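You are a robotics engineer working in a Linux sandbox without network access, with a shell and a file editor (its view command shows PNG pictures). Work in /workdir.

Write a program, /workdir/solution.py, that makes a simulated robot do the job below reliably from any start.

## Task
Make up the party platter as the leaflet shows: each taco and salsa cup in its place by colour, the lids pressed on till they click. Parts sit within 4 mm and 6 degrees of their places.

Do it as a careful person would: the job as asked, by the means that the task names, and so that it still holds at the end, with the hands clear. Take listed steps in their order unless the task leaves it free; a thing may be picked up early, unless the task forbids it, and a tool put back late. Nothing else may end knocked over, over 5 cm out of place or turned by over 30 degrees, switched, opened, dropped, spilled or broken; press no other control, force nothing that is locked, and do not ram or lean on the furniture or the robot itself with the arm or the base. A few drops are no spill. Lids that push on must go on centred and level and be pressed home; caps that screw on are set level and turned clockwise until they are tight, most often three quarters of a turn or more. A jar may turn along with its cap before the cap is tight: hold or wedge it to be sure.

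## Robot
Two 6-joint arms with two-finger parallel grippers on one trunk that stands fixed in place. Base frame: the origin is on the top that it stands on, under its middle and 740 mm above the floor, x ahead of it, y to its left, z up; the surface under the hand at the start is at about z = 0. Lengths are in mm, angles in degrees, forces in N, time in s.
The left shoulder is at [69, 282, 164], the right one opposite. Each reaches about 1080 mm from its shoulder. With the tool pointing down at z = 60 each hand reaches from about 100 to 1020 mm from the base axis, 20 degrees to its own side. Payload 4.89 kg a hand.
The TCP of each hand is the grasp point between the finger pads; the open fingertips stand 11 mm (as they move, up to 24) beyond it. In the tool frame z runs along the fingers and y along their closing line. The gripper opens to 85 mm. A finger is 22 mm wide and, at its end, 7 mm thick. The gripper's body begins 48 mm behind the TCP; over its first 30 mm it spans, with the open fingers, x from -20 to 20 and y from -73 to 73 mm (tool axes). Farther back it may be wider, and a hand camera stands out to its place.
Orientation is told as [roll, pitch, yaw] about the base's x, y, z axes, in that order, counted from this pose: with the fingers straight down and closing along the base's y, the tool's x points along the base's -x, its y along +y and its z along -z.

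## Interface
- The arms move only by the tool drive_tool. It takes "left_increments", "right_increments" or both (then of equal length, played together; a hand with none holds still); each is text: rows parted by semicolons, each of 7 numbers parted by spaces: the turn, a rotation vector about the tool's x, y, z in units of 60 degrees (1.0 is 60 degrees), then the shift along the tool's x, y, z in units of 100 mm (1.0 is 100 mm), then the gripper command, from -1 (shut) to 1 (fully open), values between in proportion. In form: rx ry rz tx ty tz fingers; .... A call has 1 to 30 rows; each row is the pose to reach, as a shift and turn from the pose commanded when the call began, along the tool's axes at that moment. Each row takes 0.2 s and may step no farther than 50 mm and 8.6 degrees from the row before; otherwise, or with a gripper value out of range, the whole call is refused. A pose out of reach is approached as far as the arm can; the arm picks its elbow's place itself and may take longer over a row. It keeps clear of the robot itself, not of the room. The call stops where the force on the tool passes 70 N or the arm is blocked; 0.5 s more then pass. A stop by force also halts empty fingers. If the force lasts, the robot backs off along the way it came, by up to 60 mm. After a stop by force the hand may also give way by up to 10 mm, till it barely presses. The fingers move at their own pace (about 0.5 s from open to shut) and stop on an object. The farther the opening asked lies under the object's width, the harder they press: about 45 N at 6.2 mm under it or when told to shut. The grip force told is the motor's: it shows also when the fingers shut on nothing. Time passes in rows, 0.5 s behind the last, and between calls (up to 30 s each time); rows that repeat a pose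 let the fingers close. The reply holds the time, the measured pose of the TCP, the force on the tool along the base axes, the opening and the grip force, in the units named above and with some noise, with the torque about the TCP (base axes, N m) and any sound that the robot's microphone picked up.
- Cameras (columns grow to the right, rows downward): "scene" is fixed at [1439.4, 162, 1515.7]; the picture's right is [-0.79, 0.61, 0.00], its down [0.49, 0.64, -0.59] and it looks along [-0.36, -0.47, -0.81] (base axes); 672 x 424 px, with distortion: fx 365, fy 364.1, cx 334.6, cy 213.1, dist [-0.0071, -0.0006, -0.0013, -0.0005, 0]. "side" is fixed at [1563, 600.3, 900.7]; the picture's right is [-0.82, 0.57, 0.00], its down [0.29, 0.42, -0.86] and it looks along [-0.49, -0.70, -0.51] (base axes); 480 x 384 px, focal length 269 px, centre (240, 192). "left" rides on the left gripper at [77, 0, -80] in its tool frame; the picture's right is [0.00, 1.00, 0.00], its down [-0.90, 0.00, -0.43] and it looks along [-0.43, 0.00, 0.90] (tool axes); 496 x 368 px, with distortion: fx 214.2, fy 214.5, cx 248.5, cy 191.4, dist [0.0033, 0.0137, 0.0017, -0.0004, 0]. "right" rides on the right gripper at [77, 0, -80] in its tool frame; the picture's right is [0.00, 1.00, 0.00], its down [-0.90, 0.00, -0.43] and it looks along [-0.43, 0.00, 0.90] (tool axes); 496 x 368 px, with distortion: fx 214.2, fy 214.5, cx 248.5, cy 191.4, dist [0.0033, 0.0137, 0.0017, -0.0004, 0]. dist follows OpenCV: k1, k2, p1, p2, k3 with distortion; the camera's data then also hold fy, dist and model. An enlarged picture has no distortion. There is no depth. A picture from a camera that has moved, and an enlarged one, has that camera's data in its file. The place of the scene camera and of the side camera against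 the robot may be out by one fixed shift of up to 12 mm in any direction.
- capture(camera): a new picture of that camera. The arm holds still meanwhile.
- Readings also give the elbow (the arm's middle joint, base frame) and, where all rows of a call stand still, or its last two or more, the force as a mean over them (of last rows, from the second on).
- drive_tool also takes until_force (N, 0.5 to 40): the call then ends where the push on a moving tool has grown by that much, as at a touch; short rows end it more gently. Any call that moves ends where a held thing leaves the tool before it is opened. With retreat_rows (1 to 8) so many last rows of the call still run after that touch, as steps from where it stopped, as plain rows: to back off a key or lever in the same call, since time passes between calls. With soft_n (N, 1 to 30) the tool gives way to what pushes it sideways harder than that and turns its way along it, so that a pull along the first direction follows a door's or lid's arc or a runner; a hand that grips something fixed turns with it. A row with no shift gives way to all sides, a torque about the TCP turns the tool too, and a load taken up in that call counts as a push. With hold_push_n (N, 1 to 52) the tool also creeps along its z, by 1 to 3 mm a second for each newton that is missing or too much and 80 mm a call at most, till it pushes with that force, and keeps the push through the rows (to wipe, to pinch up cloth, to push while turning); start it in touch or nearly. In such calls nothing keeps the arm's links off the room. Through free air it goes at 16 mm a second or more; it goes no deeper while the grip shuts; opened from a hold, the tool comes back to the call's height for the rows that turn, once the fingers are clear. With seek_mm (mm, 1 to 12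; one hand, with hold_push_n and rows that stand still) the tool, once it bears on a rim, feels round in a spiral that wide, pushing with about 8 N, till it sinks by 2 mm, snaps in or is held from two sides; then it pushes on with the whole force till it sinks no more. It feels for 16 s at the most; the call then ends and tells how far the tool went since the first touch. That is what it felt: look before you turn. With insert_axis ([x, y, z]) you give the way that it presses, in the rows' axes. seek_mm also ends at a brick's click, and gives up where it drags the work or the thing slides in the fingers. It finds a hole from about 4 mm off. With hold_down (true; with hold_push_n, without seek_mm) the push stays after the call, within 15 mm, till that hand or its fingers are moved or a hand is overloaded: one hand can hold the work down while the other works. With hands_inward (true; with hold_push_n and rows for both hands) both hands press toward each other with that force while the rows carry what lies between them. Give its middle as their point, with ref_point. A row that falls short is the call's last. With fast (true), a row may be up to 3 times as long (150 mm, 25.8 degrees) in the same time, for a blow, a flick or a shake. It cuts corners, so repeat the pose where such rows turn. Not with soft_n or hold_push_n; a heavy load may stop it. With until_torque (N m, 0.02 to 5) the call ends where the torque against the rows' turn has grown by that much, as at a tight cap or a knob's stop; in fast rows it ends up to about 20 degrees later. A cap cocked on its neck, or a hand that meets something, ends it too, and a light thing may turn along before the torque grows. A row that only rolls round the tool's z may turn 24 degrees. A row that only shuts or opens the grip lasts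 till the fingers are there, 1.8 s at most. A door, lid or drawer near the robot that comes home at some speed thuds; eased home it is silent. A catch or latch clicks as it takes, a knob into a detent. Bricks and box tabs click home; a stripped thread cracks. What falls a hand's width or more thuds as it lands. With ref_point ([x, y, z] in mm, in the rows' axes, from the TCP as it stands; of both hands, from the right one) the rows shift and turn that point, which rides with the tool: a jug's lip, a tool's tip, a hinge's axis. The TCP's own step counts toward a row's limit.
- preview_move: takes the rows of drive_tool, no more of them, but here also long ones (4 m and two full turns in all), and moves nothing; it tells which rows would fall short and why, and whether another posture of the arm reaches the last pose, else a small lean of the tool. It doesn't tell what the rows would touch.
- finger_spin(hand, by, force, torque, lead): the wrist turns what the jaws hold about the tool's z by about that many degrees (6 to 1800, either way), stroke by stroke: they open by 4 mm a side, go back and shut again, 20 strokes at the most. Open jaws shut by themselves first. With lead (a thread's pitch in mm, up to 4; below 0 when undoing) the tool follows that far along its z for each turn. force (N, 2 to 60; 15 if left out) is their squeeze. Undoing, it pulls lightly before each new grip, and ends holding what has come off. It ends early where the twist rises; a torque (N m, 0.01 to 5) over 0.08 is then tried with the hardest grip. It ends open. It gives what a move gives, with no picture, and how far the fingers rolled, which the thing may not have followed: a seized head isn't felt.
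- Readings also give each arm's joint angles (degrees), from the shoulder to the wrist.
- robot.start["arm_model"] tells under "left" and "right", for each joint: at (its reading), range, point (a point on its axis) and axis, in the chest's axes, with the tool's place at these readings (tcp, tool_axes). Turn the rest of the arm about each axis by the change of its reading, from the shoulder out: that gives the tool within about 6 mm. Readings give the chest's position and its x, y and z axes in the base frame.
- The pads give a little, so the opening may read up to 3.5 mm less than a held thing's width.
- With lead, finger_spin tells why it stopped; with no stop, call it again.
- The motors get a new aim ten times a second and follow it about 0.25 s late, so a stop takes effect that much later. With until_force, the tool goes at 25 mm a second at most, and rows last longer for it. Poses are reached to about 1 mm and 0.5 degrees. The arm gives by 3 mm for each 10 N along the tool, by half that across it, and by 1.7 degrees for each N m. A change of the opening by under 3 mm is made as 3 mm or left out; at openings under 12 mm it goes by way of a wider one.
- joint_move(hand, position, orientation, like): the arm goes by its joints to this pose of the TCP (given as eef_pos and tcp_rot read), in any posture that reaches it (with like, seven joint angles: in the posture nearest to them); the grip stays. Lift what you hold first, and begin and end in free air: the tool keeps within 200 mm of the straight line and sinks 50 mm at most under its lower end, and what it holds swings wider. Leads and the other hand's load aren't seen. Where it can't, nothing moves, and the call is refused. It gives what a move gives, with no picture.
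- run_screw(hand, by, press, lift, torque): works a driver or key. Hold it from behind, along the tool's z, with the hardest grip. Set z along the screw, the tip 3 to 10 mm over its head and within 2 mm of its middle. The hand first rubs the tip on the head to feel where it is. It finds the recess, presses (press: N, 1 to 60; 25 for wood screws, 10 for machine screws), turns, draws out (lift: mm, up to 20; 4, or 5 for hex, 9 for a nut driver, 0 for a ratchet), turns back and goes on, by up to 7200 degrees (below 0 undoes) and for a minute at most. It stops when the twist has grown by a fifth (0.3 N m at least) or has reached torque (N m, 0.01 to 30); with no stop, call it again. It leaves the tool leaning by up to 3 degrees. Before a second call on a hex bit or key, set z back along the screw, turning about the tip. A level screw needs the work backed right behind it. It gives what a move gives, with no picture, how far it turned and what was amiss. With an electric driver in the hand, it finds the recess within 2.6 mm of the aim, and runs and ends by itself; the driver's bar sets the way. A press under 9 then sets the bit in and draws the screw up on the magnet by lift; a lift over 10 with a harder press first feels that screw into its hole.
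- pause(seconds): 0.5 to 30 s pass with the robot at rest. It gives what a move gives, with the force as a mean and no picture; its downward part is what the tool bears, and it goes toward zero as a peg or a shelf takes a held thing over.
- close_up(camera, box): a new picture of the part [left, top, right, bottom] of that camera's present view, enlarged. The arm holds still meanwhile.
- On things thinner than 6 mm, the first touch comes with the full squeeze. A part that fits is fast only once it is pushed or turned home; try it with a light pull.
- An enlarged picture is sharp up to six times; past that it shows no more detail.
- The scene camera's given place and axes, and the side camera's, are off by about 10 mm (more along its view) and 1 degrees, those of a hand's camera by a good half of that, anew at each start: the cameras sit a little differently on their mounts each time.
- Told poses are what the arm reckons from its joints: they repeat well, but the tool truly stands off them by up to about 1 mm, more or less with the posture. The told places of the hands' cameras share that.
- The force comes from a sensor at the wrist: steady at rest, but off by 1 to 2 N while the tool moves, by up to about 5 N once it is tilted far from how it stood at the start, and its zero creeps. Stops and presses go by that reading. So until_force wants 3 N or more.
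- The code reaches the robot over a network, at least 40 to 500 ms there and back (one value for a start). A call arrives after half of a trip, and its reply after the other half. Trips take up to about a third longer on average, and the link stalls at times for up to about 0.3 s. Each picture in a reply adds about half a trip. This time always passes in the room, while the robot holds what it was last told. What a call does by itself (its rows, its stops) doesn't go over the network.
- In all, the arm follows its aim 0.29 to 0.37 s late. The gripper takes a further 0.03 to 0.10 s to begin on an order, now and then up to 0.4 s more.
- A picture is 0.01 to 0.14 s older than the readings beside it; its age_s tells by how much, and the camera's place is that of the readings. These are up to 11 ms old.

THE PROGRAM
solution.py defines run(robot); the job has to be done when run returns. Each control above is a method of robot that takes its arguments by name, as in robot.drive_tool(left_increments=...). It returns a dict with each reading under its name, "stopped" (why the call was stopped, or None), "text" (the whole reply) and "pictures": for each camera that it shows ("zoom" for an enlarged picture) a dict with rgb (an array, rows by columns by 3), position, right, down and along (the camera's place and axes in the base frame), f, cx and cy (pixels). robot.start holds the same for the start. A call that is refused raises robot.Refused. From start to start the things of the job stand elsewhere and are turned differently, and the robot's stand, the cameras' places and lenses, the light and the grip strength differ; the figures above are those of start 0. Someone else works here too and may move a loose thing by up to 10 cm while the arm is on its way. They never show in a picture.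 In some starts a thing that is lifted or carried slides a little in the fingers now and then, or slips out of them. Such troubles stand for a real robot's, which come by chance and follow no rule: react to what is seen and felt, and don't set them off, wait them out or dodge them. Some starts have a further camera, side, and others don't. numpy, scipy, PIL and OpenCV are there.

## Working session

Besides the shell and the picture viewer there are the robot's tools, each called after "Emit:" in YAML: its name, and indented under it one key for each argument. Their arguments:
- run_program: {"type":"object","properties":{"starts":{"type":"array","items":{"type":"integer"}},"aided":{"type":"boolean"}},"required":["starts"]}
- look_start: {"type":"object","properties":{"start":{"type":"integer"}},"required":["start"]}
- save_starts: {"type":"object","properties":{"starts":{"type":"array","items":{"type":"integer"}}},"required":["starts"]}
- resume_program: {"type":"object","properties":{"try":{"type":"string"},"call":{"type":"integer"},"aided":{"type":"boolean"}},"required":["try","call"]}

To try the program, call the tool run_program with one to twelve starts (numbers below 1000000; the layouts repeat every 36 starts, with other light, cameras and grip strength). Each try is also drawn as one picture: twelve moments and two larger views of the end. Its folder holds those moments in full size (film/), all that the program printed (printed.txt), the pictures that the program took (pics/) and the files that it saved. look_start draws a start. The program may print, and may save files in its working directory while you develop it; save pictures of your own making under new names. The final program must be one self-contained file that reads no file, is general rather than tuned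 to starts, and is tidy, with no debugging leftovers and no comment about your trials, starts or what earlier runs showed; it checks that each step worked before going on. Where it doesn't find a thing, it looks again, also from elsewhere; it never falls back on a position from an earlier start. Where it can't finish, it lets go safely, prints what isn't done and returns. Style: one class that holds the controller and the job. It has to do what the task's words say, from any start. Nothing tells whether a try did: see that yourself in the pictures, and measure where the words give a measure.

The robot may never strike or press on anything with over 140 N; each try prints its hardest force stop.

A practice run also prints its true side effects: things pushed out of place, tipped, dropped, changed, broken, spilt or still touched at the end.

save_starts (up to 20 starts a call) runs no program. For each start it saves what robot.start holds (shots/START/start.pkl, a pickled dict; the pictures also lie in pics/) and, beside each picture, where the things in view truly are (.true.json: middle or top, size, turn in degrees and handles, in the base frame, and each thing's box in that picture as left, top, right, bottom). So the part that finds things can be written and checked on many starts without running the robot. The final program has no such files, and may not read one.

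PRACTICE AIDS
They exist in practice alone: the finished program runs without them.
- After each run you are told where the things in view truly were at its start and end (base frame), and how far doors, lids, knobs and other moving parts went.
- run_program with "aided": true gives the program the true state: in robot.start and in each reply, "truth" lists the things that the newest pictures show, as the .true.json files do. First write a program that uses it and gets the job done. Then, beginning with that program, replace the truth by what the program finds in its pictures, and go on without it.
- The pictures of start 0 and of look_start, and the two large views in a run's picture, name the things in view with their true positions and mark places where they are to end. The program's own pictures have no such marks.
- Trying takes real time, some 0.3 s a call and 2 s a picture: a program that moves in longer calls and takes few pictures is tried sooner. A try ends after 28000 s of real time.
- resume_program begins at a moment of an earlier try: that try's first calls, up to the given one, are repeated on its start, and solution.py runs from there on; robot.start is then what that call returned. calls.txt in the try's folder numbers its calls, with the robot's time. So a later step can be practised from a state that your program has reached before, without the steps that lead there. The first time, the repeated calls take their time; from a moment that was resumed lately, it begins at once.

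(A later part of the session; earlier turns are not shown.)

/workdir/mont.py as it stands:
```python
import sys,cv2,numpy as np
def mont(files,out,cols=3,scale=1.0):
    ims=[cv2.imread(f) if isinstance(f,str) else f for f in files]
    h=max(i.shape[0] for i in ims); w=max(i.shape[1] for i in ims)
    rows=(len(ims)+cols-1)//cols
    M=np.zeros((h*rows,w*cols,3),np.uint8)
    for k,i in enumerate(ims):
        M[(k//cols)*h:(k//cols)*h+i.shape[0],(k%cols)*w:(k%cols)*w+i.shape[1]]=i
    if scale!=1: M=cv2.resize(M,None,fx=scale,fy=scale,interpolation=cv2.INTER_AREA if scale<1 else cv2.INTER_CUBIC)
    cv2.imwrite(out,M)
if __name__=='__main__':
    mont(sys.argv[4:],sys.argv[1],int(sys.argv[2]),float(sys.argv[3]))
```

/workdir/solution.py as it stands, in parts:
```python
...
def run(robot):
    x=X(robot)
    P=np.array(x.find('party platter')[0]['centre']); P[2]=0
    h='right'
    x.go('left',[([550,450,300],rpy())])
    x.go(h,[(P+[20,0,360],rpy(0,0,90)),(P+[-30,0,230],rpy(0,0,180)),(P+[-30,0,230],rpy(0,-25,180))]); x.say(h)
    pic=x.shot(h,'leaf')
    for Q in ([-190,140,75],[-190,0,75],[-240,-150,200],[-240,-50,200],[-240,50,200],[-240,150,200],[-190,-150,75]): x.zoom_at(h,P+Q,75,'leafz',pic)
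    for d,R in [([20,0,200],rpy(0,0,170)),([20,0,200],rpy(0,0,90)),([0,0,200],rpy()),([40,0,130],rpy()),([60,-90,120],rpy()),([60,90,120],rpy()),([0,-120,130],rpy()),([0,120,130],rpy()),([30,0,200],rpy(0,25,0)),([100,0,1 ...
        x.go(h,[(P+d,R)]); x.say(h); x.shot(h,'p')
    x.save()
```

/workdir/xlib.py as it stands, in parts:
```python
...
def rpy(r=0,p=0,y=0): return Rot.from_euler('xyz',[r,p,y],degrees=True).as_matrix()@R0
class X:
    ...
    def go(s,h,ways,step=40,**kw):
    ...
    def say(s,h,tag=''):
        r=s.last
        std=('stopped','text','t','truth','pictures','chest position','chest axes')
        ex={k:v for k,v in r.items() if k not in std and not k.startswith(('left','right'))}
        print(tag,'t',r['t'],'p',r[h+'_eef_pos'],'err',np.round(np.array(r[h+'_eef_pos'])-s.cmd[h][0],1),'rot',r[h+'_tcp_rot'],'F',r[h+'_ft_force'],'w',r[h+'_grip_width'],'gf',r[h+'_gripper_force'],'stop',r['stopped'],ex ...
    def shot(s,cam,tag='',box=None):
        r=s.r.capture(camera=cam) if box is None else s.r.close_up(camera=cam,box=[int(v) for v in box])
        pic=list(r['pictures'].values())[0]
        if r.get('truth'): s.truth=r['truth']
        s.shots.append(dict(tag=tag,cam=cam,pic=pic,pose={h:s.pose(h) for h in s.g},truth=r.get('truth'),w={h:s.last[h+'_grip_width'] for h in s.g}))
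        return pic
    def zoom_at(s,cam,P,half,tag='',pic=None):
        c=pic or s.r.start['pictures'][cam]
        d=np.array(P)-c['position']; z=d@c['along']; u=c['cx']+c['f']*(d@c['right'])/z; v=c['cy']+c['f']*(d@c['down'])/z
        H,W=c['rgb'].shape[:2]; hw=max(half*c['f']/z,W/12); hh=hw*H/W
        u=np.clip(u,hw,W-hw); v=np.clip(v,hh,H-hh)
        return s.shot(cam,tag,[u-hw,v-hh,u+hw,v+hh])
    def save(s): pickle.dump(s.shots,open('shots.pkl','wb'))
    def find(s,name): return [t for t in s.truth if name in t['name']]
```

View /workdir/v/c.png

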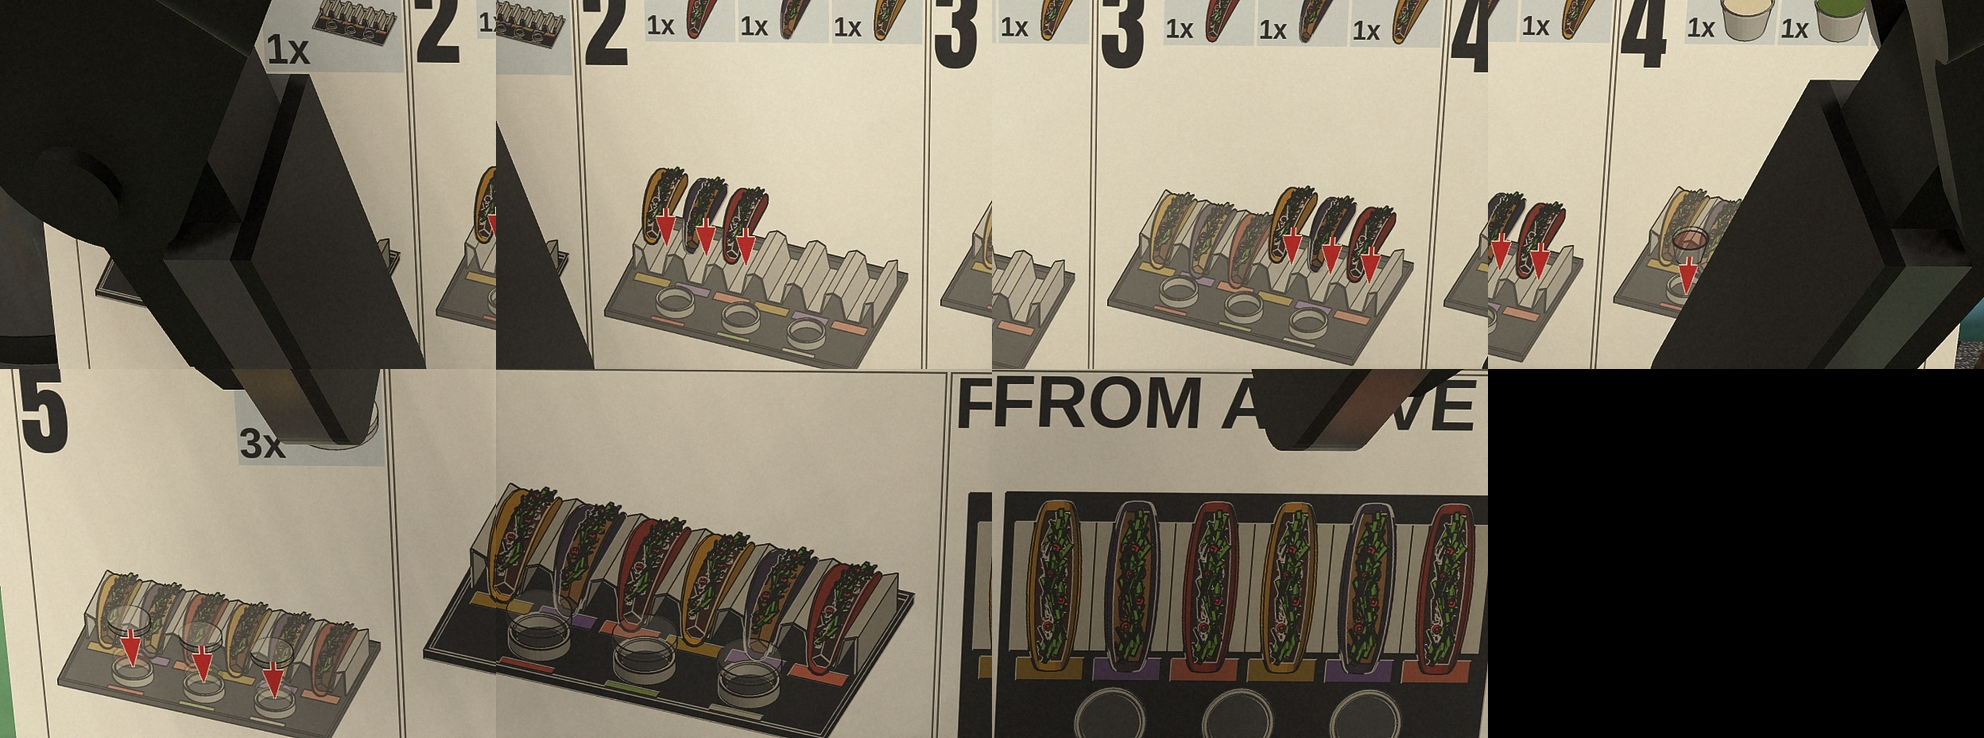

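```bash
cd /workdir
cat > vlib.py <<'E'
import numpy as np,cv2,pickle
from scipy.spatial.transform import Rotation as Rot
def camof(pic,m=np.zeros(6)):
    R=np.stack([pic['right'],pic['down'],pic['along']],1); U,_,V=np.linalg.svd(R); R=U@V
    return np.array(pic['position'])+R@m[:3], R@Rot.from_rotvec(m[3:],degrees=True).as_matrix()
def proj(pic,P,m=np.zeros(6)):
    c,R=camof(pic,m); q=(np.asarray(P,float)-c)@R; z=np.maximum(q[...,2],1e-3); x=q[...,0]/z; y=q[...,1]/z
    if 'dist' in pic:
        k1,k2,p1,p2,k3=pic['dist']; r2=np.minimum(x*x+y*y,4); g=1+k1*r2+k2*r2*r2+k3*r2**3
        x,y=x*g+2*p1*x*y+p2*(r2+2*x*x),y*g+p1*(r2+2*y*y)+2*p2*x*y
    return np.stack([pic['cx']+pic['f']*x,pic['cy']+pic.get('fy',pic['f'])*y],-1)
def rays(pic,uv,m=np.zeros(6)):
    uv=np.asarray(uv,float).reshape(-1,1,2)
    K=np.array([[pic['f'],0,pic['cx']],[0,pic.get('fy',pic['f']),pic['cy']],[0,0,1]])
    n=cv2.undistortPoints(uv,K,np.array(pic.get('dist',np.zeros(5)),float)).reshape(-1,2)
    c,R=camof(pic,m); d=np.c_[n,np.ones(len(n))]@R.T
    return c,d/np.linalg.norm(d,axis=1,keepdims=True)
def ortho(pic,x0,x1,y0,y1,z,res,m=np.zeros(6),off=0):
    X,Y=np.meshgrid(np.arange(x0,x1,res),np.arange(y0,y1,res),indexing='ij')
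    uv=(proj(pic,np.stack([X,Y,np.full_like(X,z,dtype=float)],-1),m)+off).astype(np.float32)
    return cv2.remap(pic['rgb'],uv[...,0],uv[...,1],cv2.INTER_CUBIC)
E
cat > ba.py <<'E'
from vlib import *
from scipy.optimize import least_squares
import sys
S=[s for s in pickle.load(open('runs/006_start25/shots.pkl','rb')) if s['tag']=='p']
sift=cv2.SIFT_create(contrastThreshold=0.02,enable_precise_upscale=True)
F=[]
for s in S:
    g=cv2.cvtColor(s['pic']['rgb'],cv2.COLOR_RGB2GRAY)
    k,d=sift.detectAndCompute(g,None); uv=np.array([a.pt for a in k])
    c,r=rays(s['pic'],uv); t=(17-c[2])/r[:,2]; P=c+r*t[:,None]
    ok=(t>0)&(P[:,0]>350)&(P[:,0]<720)&(abs(P[:,1]+70)<420)&(uv[:,1]<235)
    F.append((uv[ok],d[ok]))
bf=cv2.BFMatcher(); M=[]
def tri(c1,r1,c2,r2):
    n=np.cross(r1,r2); nn=np.linalg.norm(n,axis=1); w=c2-c1
    t1=np.einsum('ij,ij->i',np.cross(w,r2),n)/nn**2; t2=np.einsum('ij,ij->i',np.cross(w,r1),n)/nn**2
    return c1+r1*t1[:,None],c2+r2*t2[:,None],(n@w)/nn,t1
for i in range(len(S)):
  for j in range(i):
    ms=[a for a,b in bf.knnMatch(F[i][1],F[j][1],k=2) if a.distance<0.7*b.distance]
    if len(ms)<3: continue
    a=F[i][0][[m.queryIdx for m in ms]]; b=F[j][0][[m.trainIdx for m in ms]]
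    A,B,e,t=tri(*rays(S[i]['pic'],a),*rays(S[j]['pic'],b))
    ok=(abs(e)<12)&(A[:,2]>-10)&(A[:,2]<90)
    if ok.sum()>2: M.append((i,j,a[ok],b[ok]))
print(sum(len(m[2]) for m in M))
def res(m):
    o=[]
    for i,j,a,b in M:
        A,B,e,t=tri(*rays(S[i]['pic'],a,m),*rays(S[j]['pic'],b,m)); o.append(e/t*214)
    return np.concatenate(o)
r=least_squares(res,np.zeros(6),loss='cauchy',f_scale=0.4,diff_step=None,x_scale=[1,1,1,.2,.2,.2])
print(r.x,np.median(abs(r.fun)),np.median(abs(res(np.zeros(6)))))
np.save('m25.npy',r.x)
print(np.sqrt(np.diag(np.linalg.inv(r.jac.T@r.jac)))*0.4)
ims=[ortho(S[i]['pic'],370,630,-280,140,17,0.5,r.x)[:,:,::-1] for i in (2,0,1,8)]
from mont import mont
mont(ims,'v/c.png',2)
E
python3 ba.py
```

```text
527
[ 6.53079138  6.88073562  5.82952768 -0.05615421 -0.09481526 -0.35185969] 0.20138850066528602 2.849944217430975
[0.15916921 0.2803625  0.17274716 0.05947121 0.0370127  0.02742099]
```

View /workdir/v/c.png

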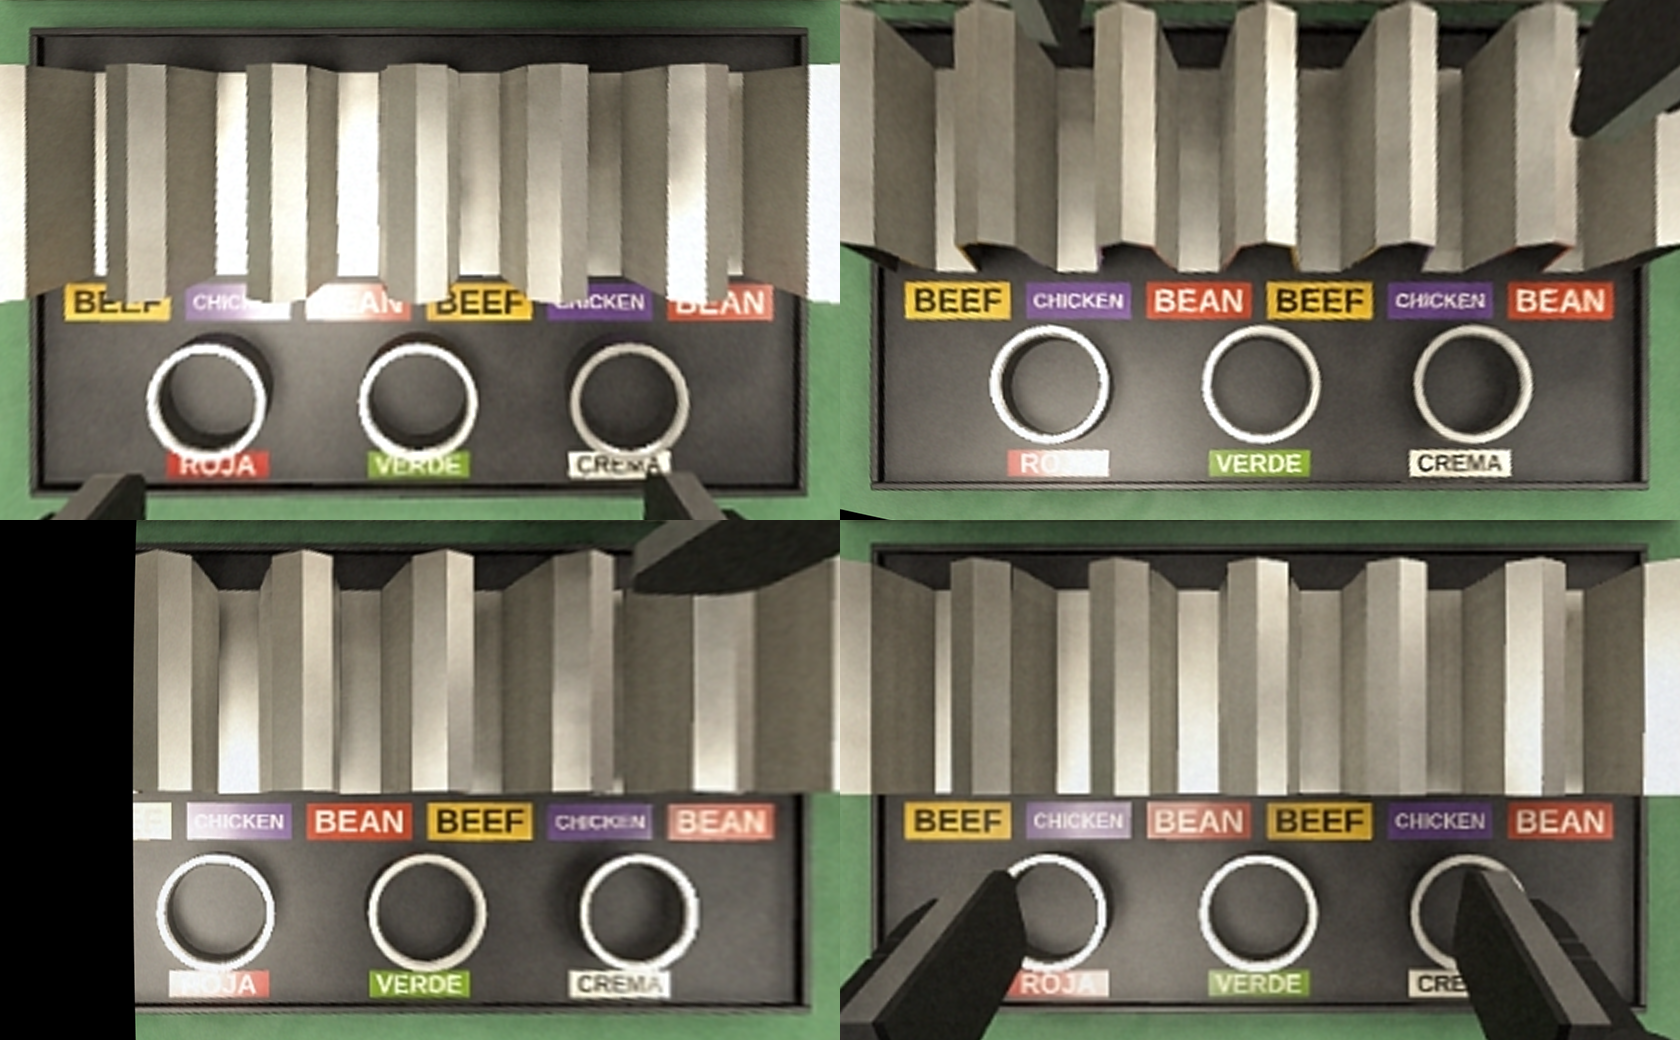

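```bash
cd /workdir; cat > e1.py <<'E'
def run(robot):
    x=X(robot)
    P=np.array(x.find('party platter')[0]['centre']); P[2]=0
    h='right'
    x.go('left',[([550,450,300],rpy())])
    T=P+[35,-305,40]
    x.go(h,[(P+[200,-305,300],rpy(0,0,90))])
    for d,R,Q in [([200,-305,150],rpy(0,-20,140),T),([160,-305,100],rpy(0,-40,140),T),([35,-405,110],rpy(0,-30,90),T),([35,-305,130],rpy(0,25,90),T),([35,-305,130],rpy(0,25,0),T),([35,-200,130],rpy(0,-20,-90),T),
        ([130,-121,80],rpy(0,-25,0),P+[206,-121,30]),([130,88,70],rpy(0,-25,0),P+[207,88,18]),([207,88,90],rpy(0,15,0),P+[207,88,18]),([130,0,90],rpy(0,-35,140),P+[0,0,30])]:
        x.go(h,[(x.cmd[h][0]*[1,1,0]+[0,0,180],None),((P+d)*[1,1,0]+[0,0,180],R),(P+d,R)]); x.say(h); pic=x.shot(h,'p'); x.zoom_at(h,Q,85 if Q is T else 45,'z',pic)
    x.save()
E
cat xlib.py e1.py > solution.py
```

```text
(no output)
```

Emit:
run_program:
  starts: [25]

```text
start 25: the program crashed; ended at 0 s after 0 calls; force stops 0; side effects: none; picture: runs/007_start25/film.png
truly, at the start (base frame, mm): party platter middle [500.0, -70.0, 37.0], turned 90.0 degrees; yellow taco middle [415.0, -375.0, 43.0], turned 180.0 degrees; purple taco middle [535.0, 235.0, 43.0], turned 180.0 degrees; red taco middle [415.0, 235.0, 43.0], turned 180.0 degrees; yellow taco middle [535.0, -375.0, 43.0], turned 180.0 degrees; purple taco middle [475.0, -375.0, 43.0], turned 180.0 degrees; red taco middle [475.0, 235.0, 43.0], turned 180.0 degrees; red salsa cup middle [709.0, -400.0, 29.0], turned -36.0 degrees; green salsa cup middle [706.0, -191.0, 29.0], turned 153.0 degrees; white salsa cup middle [615.0, -358.0, 29.0], turned 88.0 degrees; cup lid middle [707.0, 18.0, 18.0], turned 70.0 degrees; cup lid middle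 [660.0, 175.0, 18.0], turned 90.0 degrees; cup lid middle [700.0, 278.0, 18.0], turned 62.0 degrees; taco rail middle [475.0, 235.0, 34.0], turned 180.0 degrees; green prep board middle [440.0, -70.0, 6.0], turned 90.0 degrees; loose red shirt middle [378.0, 497.0, 44.0], its own corners (two of the hem, then the upper outer ends) [[473.0, 507.0, 5.0], [368.0, 478.0, 2.0], [458.0, 627.0, 12.0], [448.0, 438.0, 1.0]], the middle of its top edge [267.0, 530.0, 5.0], 12% lying open
truly, at the end (base frame, mm): party platter middle [500.0, -70.0, 37.0], turned 90.0 degrees; yellow taco middle [415.0, -375.0, 43.0], turned 180.0 degrees; purple taco middle [535.0, 235.0, 43.0], turned 180.0 degrees; red taco middle [415.0, 235.0, 43.0], turned 180.0 degrees; yellow taco middle [535.0, -375.0, 43.0], turned 180.0 degrees; purple taco middle [475.0, -375.0, 43.0], turned 180.0 degrees; red taco middle [475.0, 235.0, 43.0], turned 180.0 degrees; red salsa cup middle [709.0, -400.0, 29.0], turned -36.0 degrees; green salsa cup middle [706.0, -191.0, 29.0], turned 153.0 degrees; white salsa cup middle [615.0, -358.0, 29.0], turned 88.0 degrees; cup lid middle [707.0, 18.0, 18.0], turned 70.0 degrees; cup lid middle [660.0, 175.0, 18.0], turned 90.0 degrees; cup lid middle [700.0, 278.0, 18.0], turned 62.0 degrees; taco rail middle [475.0, 235.0, 34.0], turned 180.0 degrees; green prep board middle [440.0, -70.0, 6.0], turned 90.0 degrees; loose red shirt middle [378.0, 497.0, 44.0], its own corners (two of the hem, then the upper outer ends) [[473.0, 507.0, 5.0], [368.0, 478.0, 2.0], [458.0, 627.0, 12.0], [448.0, 438.0, 1.0]], the middle of its top edge [267.0, 530.0, 5.0], 12% lying open
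Traceback (most recent call last):
  File "solution.py", line 57, in run
    P=np.array(x.find('party platter')[0]['centre']); P[2]=0
               ~~~~~~^^^^^^^^^^^^^^^^^
  File "solution.py", line 54, in find
    def find(s,name): return [t for t in s.truth if name in t['name']]
                                         ^^^^^^^
TypeError: 'NoneType' object is not iterable
```

Emit:
run_program:
  starts: [25]
  aided: true

```text
start 25: the program ran to its end; ended at 50 s after 32 calls; force stops 0; side effects: none; picture: runs/008_start25/film.png
truly, at the start (base frame, mm): party platter middle [500.0, -70.0, 37.0], turned 90.0 degrees; yellow taco middle [415.0, -375.0, 43.0], turned 180.0 degrees; purple taco middle [535.0, 235.0, 43.0], turned 180.0 degrees; red taco middle [415.0, 235.0, 43.0], turned 180.0 degrees; yellow taco middle [535.0, -375.0, 43.0], turned 180.0 degrees; purple taco middle [475.0, -375.0, 43.0], turned 180.0 degrees; red taco middle [475.0, 235.0, 43.0], turned 180.0 degrees; red salsa cup middle [709.0, -400.0, 29.0], turned -36.0 degrees; green salsa cup middle [706.0, -191.0, 29.0], turned 153.0 degrees; white salsa cup middle [615.0, -358.0, 29.0], turned 88.0 degrees; cup lid middle [707.0, 18.0, 18.0], turned 70.0 degrees; cup lid middle [660.0, 175.0, 18.0], turned 90.0 degrees; cup lid middle [700.0, 278.0, 18.0], turned 62.0 degrees; taco rail middle [475.0, 235.0, 34.0], turned 180.0 degrees; green prep board middle [440.0, -70.0, 6.0], turned 90.0 degrees; loose red shirt middle [378.0, 497.0, 44.0], its own corners (two of the hem, then the upper outer ends) [[473.0, 507.0, 5.0], [368.0, 478.0, 2.0], [458.0, 627.0, 12.0], [448.0, 438.0, 1.0]], the middle of its top edge [267.0, 530.0, 5.0], 12% lying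 open
truly, at the end (base frame, mm): party platter middle [500.0, -70.0, 37.0], turned 90.0 degrees; yellow taco middle [415.0, -375.0, 43.0], turned -180.0 degrees; purple taco middle [535.0, 235.0, 43.0], turned -180.0 degrees; red taco middle [415.0, 235.0, 43.0], turned -180.0 degrees; yellow taco middle [535.0, -375.0, 43.0], turned -180.0 degrees; purple taco middle [475.0, -375.0, 43.0], turned -180.0 degrees; red taco middle [475.0, 235.0, 43.0], turned -180.0 degrees; red salsa cup middle [709.0, -400.0, 29.0], turned -36.0 degrees; green salsa cup middle [706.0, -191.0, 29.0], turned 154.0 degrees; white salsa cup middle [615.0, -358.0, 29.0], turned 88.0 degrees; cup lid middle [707.0, 18.0, 18.0], turned 70.0 degrees; cup lid middle [660.0, 175.0, 18.0], turned 90.0 degrees; cup lid middle [700.0, 278.0, 18.0], turned 62.0 degrees; green prep board middle [440.0, -70.0, 6.0], turned 90.0 degrees; loose red shirt middle [378.0, 497.0, 44.0], its own corners (two of the hem, then the upper outer ends) [[473.0, 507.0, 5.0], [368.0, 478.0, 2.0], [458.0, 627.0, 12.0], [448.0, 438.0, 1.0]], the middle of its top edge [267.0, 530.0, 5.0], 12% lying open; platter leaflet middle [275.0, -69.0, 145.0], turned 90.0 degrees
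 t 7.8 p [700.3, -374.6, 150.0] err [0.3 0.4 0. ] rot [-0.1, -20.2, 140.0] F [0.4, 0.1, -0.6] w 85.1 gf 0.1 stop None 
 t 10.7 p [659.9, -375.2, 99.5] err [-0.1 -0.2 -0.5] rot [-0.1, -40.1, 140.1] F [0.4, 0.0, -2.3] w 85.1 gf 0.0 stop None {'the right upper arm leant on something, up to 5 N': ''}
 t 14.6 p [535.1, -475.3, 109.5] err [ 0.1 -0.3 -0.5] rot [0.2, -29.9, 89.7] F [-0.2, -0.3, -0.8] w 85.1 gf 0.0 stop None 
 t 18.5 p [534.9, -374.8, 129.1] err [-0.1  0.2 -0.9] rot [0.0, 25.1, 90.0] F [-0.4, 0.9, 0.4] w 85.1 gf 0.0 stop None 
 t 23.4 p [535.2, -375.3, 129.9] err [ 0.2 -0.3 -0.1] rot [0.1, 25.1, 0.2] F [0.3, 0.4, -0.3] w 85.1 gf 0.0 stop None 
 t 28.6 p [535.1, -270.3, 129.6] err [ 0.1 -0.3 -0.4] rot [0.0, -20.1, -90.1] F [-0.1, 0.8, 0.8] w 85.1 gf 0.1 stop None 
 t 33.8 p [630.2, -191.1, 80.1] err [ 0.2 -0.1  0.1] rot [0.0, -25.2, 0.1] F [-0.6, 0.2, 1.3] w 85.1 gf 0.0 stop None 
 t 37.9 p [630.0, 18.2, 69.7] err [ 0.   0.2 -0.3] rot [0.0, -25.2, 0.1] F [-0.9, -0.1, 0.9] w 85.1 gf 0.1 stop None 
 t 42.0 p [707.0, 18.0, 89.5] err [ 0.   0.  -0.5] rot [0.0, 14.9, 0.2] F [0.4, 0.0, 0.0] w 85.1 gf 0.0 stop None {'the right upper arm leant on something, up to 6 N': ''}
 t 48.5 p [630.1, -69.8, 90.0] err [0.1 0.2 0. ] rot [0.2, -35.1, 140.0] F [0.5, 0.1, -1.8] w 85.1 gf 0.0 stop None
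```

```bash
cd /workdir; python3 - <<'E'
import pickle,cv2,glob
from mont import mont
S=pickle.load(open(sorted(glob.glob('runs/*/shots.pkl'))[-1],'rb'))
mont([s['pic']['rgb'][:,:,::-1] for s in S if s['tag']=='z'],'v/c.png',4,1)
E
```

```text
(no output)
```

View /workdir/v/c.png

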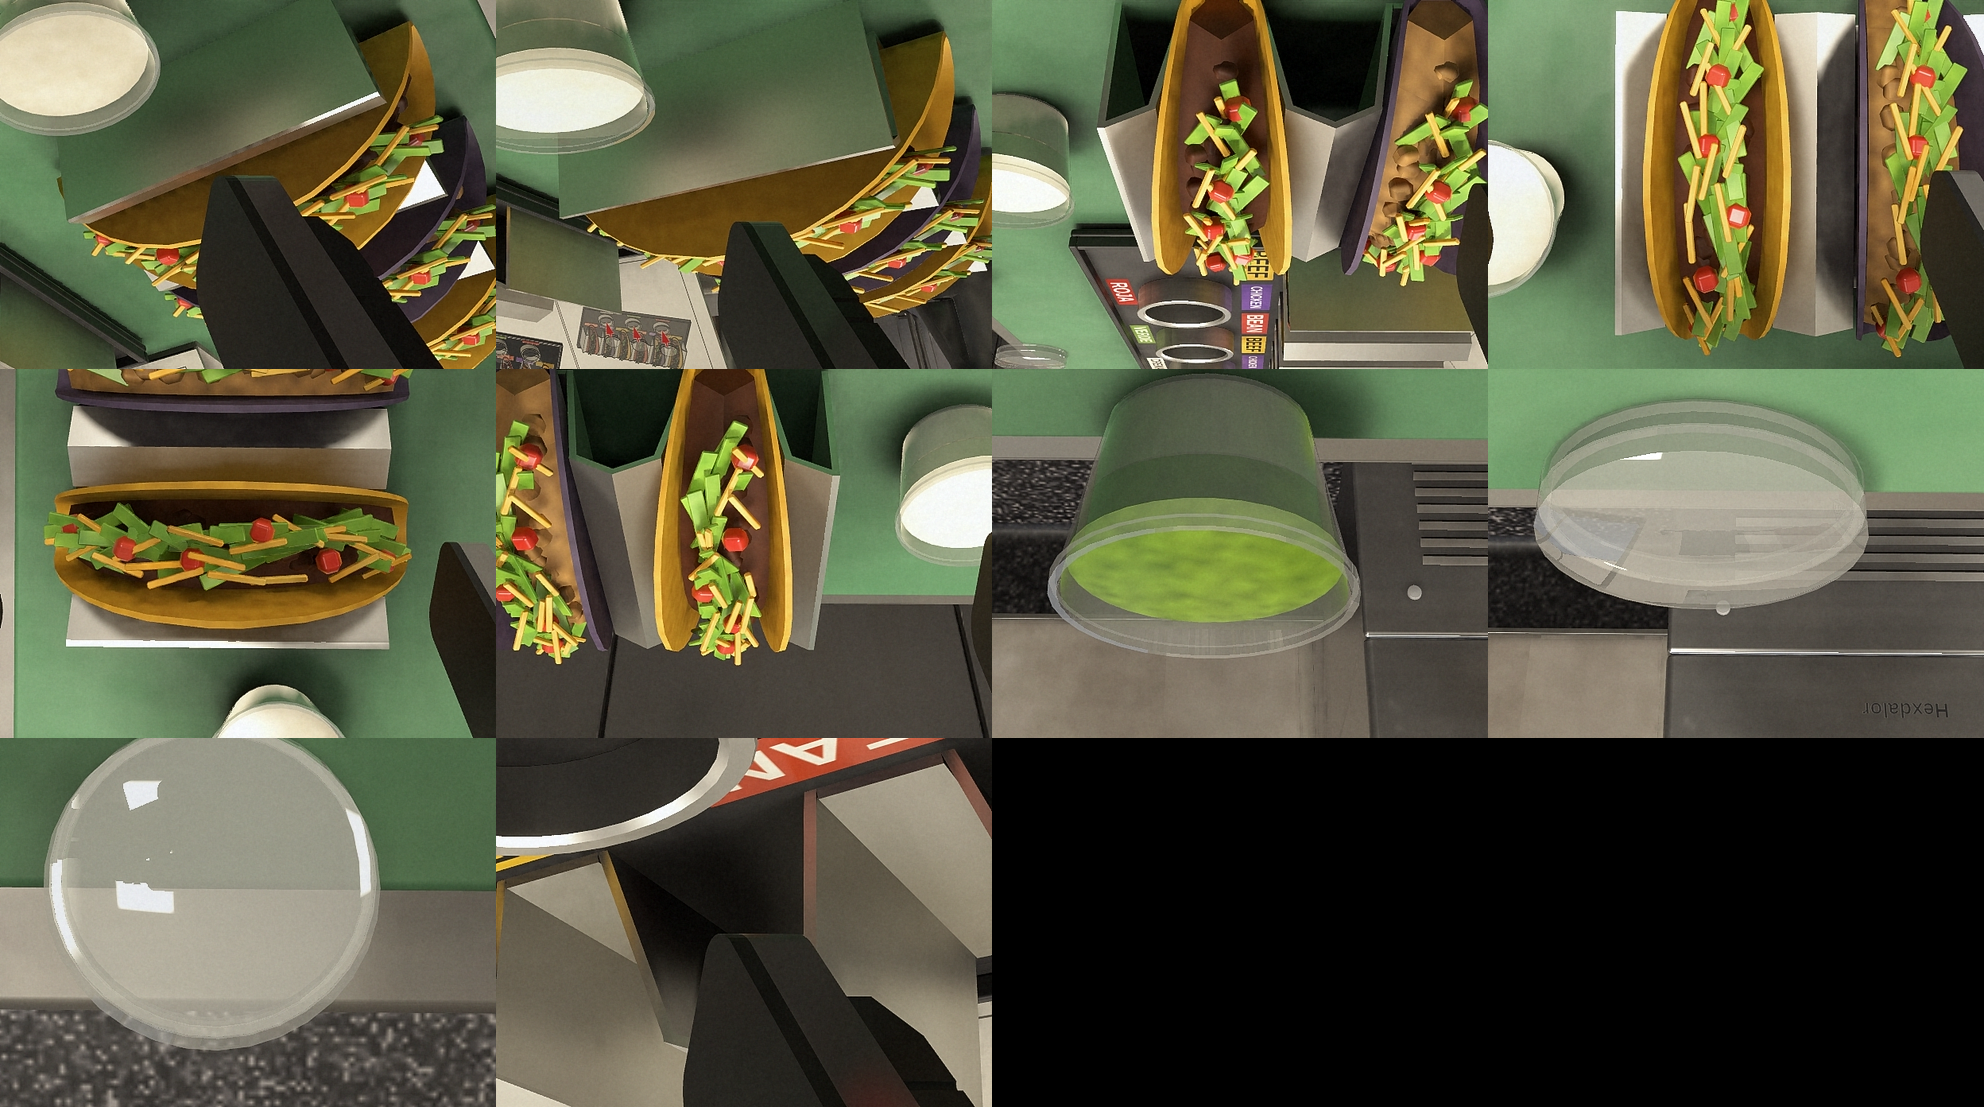

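```bash
cd /workdir
cat > kin.py <<'E'
import numpy as np
from scipy.spatial.transform import Rotation as Rot
R0=np.diag([-1.,1.,-1.])
def rpy(r=0,p=0,y=0): return Rot.from_euler('xyz',[r,p,y],degrees=True).as_matrix()@R0
def upper(side,p,R):
    """side=-1 right, +1 left"""
    base=np.array([60,420*side,164.]); w=np.array(p)-242*R[:,2]-base
    j1=np.arctan2(w[1],w[0])+side*np.arcsin(133.7/np.hypot(w[0],w[1]))
    f=np.array([np.cos(j1),np.sin(j1),0]); n=np.array([-np.sin(j1),np.cos(j1),0])
    a=np.cross(R[:,2],n); a/=np.linalg.norm(a)
    w1=w-100*a; r,h=w1@f,w1[2]; d=np.hypot(r,h)
    el=np.arctan2(h,r)+np.arccos(np.clip((425**2+d*d-392**2)/(2*425*d),-1,1))
    sh=base-side*138*n
    return sh,f*np.cos(el)+np.array([0,0,np.sin(el)]),np.degrees(j1),90-np.degrees(el),d
def clear(side,p,R,P=(500,-70),yaw=0,xt=-323.5):
    sh,u,j1,tilt,d=upper(side,p,R); a=np.radians(yaw)
    y=np.linspace(-210,210,85); E=np.stack([P[0]+xt*np.cos(a)-y*np.sin(a),P[1]+xt*np.sin(a)+y*np.cos(a),277+0*y],1)-sh
    return np.linalg.norm(E-np.outer(E@u,u),axis=1).min(),j1,tilt
if __name__=='__main__':
    print(upper(-1,[542.5,-143.4,319.6],rpy())[2:],upper(1,[597,321.4,303.7],rpy())[2:])
    P=np.array([500,-70,0])
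    for d,R in [([200,-305,150],rpy(0,-20,140)),([160,-305,100],rpy(0,-40,140)),([35,-405,110],rpy(0,-30,90)),([35,-305,130],rpy(0,25,0)),([130,88,70],rpy(0,-25,0)),([207,88,90],rpy(0,15,0)),([130,0,90],rpy(0,-35,140))]:
        print(d,np.round(clear(-1,P+d,R),1))
    print()
    for p in [(709,-400,45),(706,-191,45),(700,-300,45),(660,-300,45),(600,-400,45),(566,-170,45),(566,30,45),(535,-375,70),(744,-323,30)]:
        print(p,np.round(clear(-1,p,rpy()),1),[round(clear(-1,p,rpy(0,-t,0))[0]) for t in (10,20,30)])
    for p in [(668,-327,45),(635,-407,45),(596,-517,45),(690,-400,45),(500,-460,70)]:
        print(18,p,np.round(clear(-1,p,rpy(),(485,-152),-4),1),[round(clear(-1,p,rpy(0,-t,0),(485,-152),-4)[0]) for t in (10,20,30)])
    for p in [(566,-170,60),(560,-255,60),(707,0,30),(700,280,30),(640,400,30),(455,-100,70)]:
        print('L',p,np.round(clear(1,p,rpy()),1))
E
python3 kin.py; python3 - <<'E'
from vlib import *
d=pickle.load(open('shots/25/start.pkl','rb')); m=np.load('m25.npy')
S=pickle.load(open('runs/006_start25/shots.pkl','rb'))
ims=[]
for pic,mm in ((S[0]['pic'],m),(d['pictures']['side'],np.zeros(6))):
    im=cv2.resize(pic['rgb'][:,:,::-1],None,fx=2,fy=2)
    for xt,c in ((176.5,(0,0,255)),(200,(0,255,0))):
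        uv=(proj(pic,[[369.5,-280,12],[xt,-280,277],[xt,140,277],[369.5,140,12]],mm)+.5)*2
        cv2.polylines(im,[uv.astype(np.int32)],True,c,1)
    ims.append(im)
from mont import mont
mont([ims[0],ims[1][250:650,500:]],'v/c.png',2)
E
```

```text
(np.float64(15.914044252954817), np.float64(6.569471121212317), np.float64(592.9197769845674)) (np.float64(3.770524076272706), np.float64(5.339853526090266), np.float64(574.4905857955355))
[200, -305, 150] [ 26.8 -11.6  31.5]
[160, -305, 100] [ 29.8 -15.1  38.9]
[35, -405, 110] [ 44.3 -35.6  10.4]
[35, -305, 130] [59.3 -8.9 17. ]
[130, 88, 70] [104.   31.1  34.7]
[207, 88, 90] [18.6 22.5 53.2]
[130, 0, 90] [41.  10.5 38.8]

(709, -400, 45) [ 26.5 -10.1  31.8] [30, 31, 29]
(706, -191, 45) [45.2  8.3 35.8] [54, 58, 56]
(700, -300, 45) [36.6 -1.2 32. ] [43, 45, 41]
(660, -300, 45) [47.9 -1.3 27.7] [53, 54, 50]
(600, -400, 45) [ 46.8 -12.2  20. ] [49, 47, 41]
(566, -170, 45) [93.2 12.6 22.6] [100, 102, 99]
(566, 30, 45) [101.   30.3  34.9] [112, 118, 120]
(535, -375, 70) [ 70.3 -10.9  10.1] [73, 71, 63]
(744, -323, 30) [19.  -3.1 37.6] [25, 27, 24]
18 (668, -327, 45) [19.3 -3.9 28.1] [24, 24, 20]
18 (635, -407, 45) [ 12.1 -12.1  23.8] [15, 13, 6]
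18 (596, -517, 45) [  6.1 -24.5  20.5] [6, 9, 17]
18 (690, -400, 45) [  2.9 -10.4  29.7] [6, 6, 1]
18 (500, -460, 70) [ 26.6 -22.8   5.6] [26, 22, 10]
L (566, -170, 60) [104.4 -39.5  46.1]
L (560, -255, 60) [ 67.  -44.3  55.6]
L (707, 0, 30) [ 98.2 -23.   47.2]
L (700, 280, 30) [145.5  -0.6  33.7]
L (640, 400, 30) [159.5  11.3  25.8]
L (455, -100, 70) [177.6 -41.   30.3]
```

View /workdir/v/c.png

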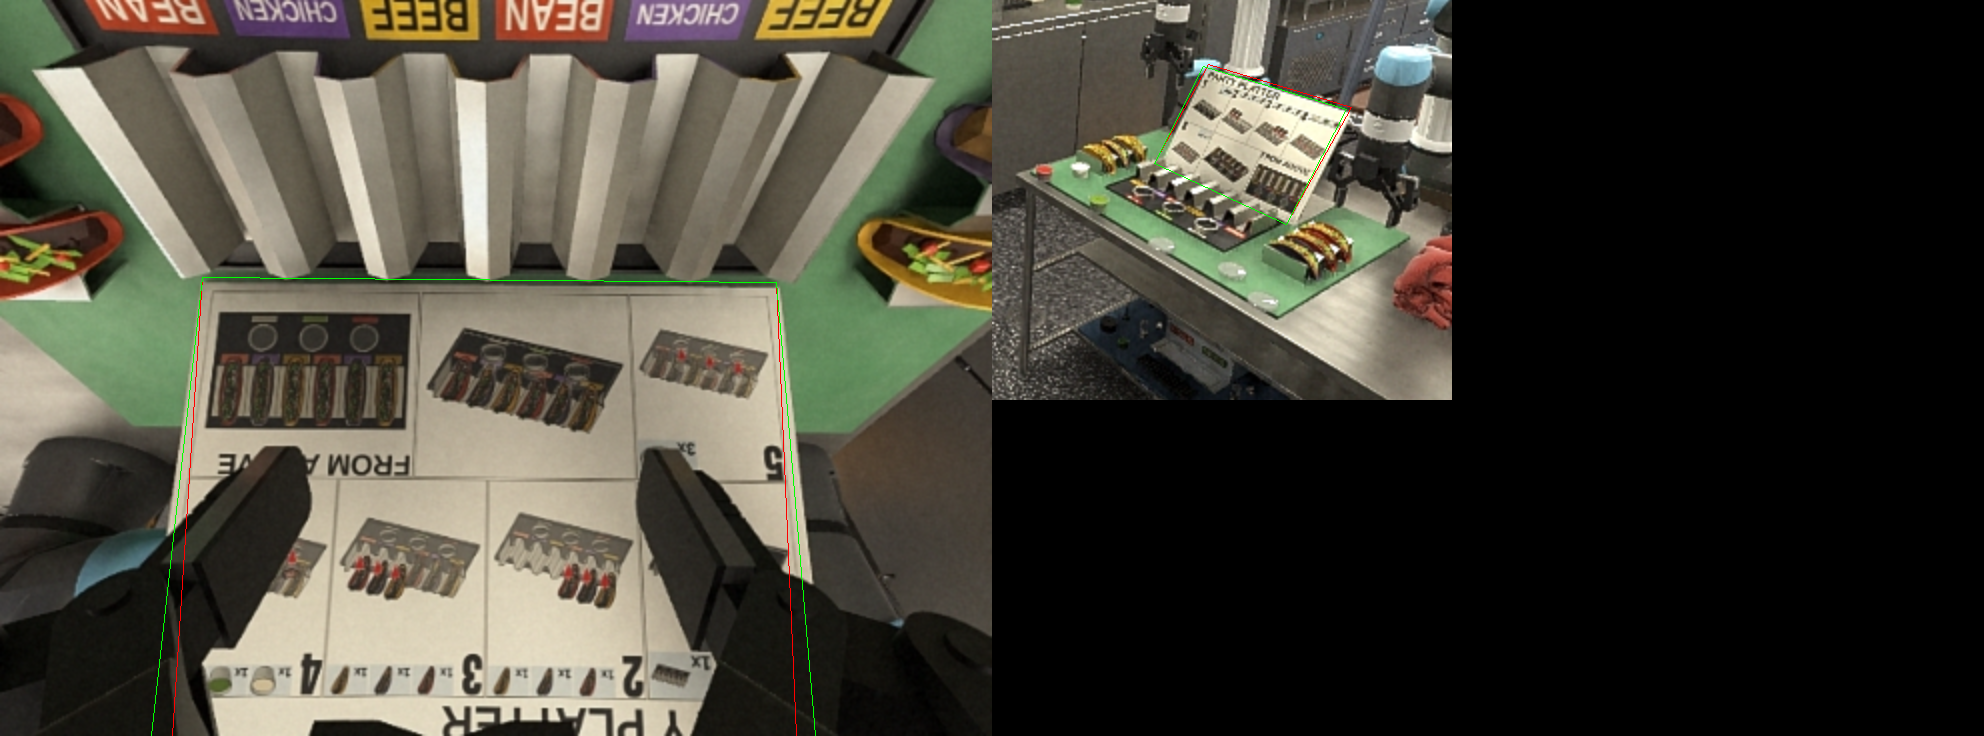

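```bash
cd /workdir; python3 - <<'E'
from vlib import *
from kin import *
m=np.load('m25.npy')
S=pickle.load(open('runs/006_start25/shots.pkl','rb'))
pic=S[0]['pic']
for uv,y in (((812/2,580/2),-280),((168/2,520/2),140),((778/2,284/2),-280)):
    c,r=rays(pic,[uv],m); t=(y-c[1])/r[0,1]; Q=c+r[0]*t; print(Q, np.degrees(np.arctan2(369.5-Q[0],Q[2]-12)))
P=np.array([500,-70,0]); xt=-283
for d,R in [([200,-305,150],rpy(0,-20,140)),([160,-305,100],rpy(0,-40,140)),([207,88,90],rpy(0,15,0)),([130,0,90],rpy(0,-35,140))]:
    print(d,np.round(clear(-1,P+d,R,xt=xt),1))
import json,glob
for s in range(26):
    th={}
    for f in glob.glob(f'shots/{s}/pics/*.true.json'):
        for t in json.load(open(f))['things']: th[(t['name'],tuple(t['centre']))]=t
    Pl=[t for t in th.values() if t['name']=='party platter'][0]
    o=[]
    for t in th.values():
        if 'salsa' in t['name']:
            p=t['centre'][:2]+[50]
            c0=clear(-1,p,rpy(),Pl['centre'],Pl['yaw']-90,xt)[0]
            b=max((clear(-1,p,rpy(0,-20,y),Pl['centre'],Pl['yaw']-90,xt)[0],y) for y in range(-180,180,15))
            o.append(f'{c0:.0f}/{b[0]:.0f}@{b[1]}')
    print(s,o)
E
```

```text
[ 270.8359525  -280.          189.79543201] 29.027215362959684
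[284.99121214 140.         160.24390053] 29.685988591164424
[ 370.21698408 -280.           15.46833918] -11.679811108783392
[200, -305, 150] [ 57.1 -11.6  31.5]
[160, -305, 100] [ 42.4 -15.1  38.9]
[207, 88, 90] [44.  22.5 53.2]
[130, 0, 90] [72.8 10.5 38.8]
0 ['70/76@-45', '94/108@-30', '74/86@-30']
1 ['90/100@-60', '91/108@-30', '87/100@-30']
2 ['78/87@-60', '84/97@-45', '78/89@-45']
3 ['83/96@-60', '98/114@-30', '68/81@-45']
4 ['87/95@-60', '90/106@-30', '77/87@-30']
5 ['67/79@-60', '81/99@-30', '74/88@-45']
6 ['61/73@-75', '74/89@-30', '76/90@-60']
7 ['80/92@-60', '78/94@-30', '95/109@-60']
8 ['73/87@-45', '95/112@-30', '89/105@-30']
9 ['57/67@-45', '92/109@-30', '72/86@-45']
10 ['64/72@-60', '89/106@-30', '52/63@-30']
11 ['68/77@-45', '81/97@-30', '79/92@-45']
12 ['66/72@-60', '80/95@-45', '75/87@-45']
13 ['77/81@-45', '85/99@-30', '73/83@-30']
14 ['58/68@-60', '91/106@-45', '74/88@-45']
15 ['64/74@-45', '93/109@-45', '74/88@-45']
16 ['80/90@-60', '89/106@-30', '74/90@-30']
17 ['62/72@-45', '83/100@-30', '82/96@-45']
18 ['34/47@-75', '56/71@-45', '52/66@-60']
19 ['76/84@-60', '92/107@-45', '75/88@-45']
20 ['70/80@-60', '90/107@-30', '71/86@-30']
21 ['71/80@-60', '87/103@-30', '87/101@-45']
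22 ['81/93@-60', '75/91@-30', '67/81@-45']
23 ['66/79@-45', '96/114@-30', '84/99@-45']
24 ['48/57@-45', '89/104@-30', '86/101@-60']
25 ['59/70@-45', '79/96@-30', '89/103@-60']
```

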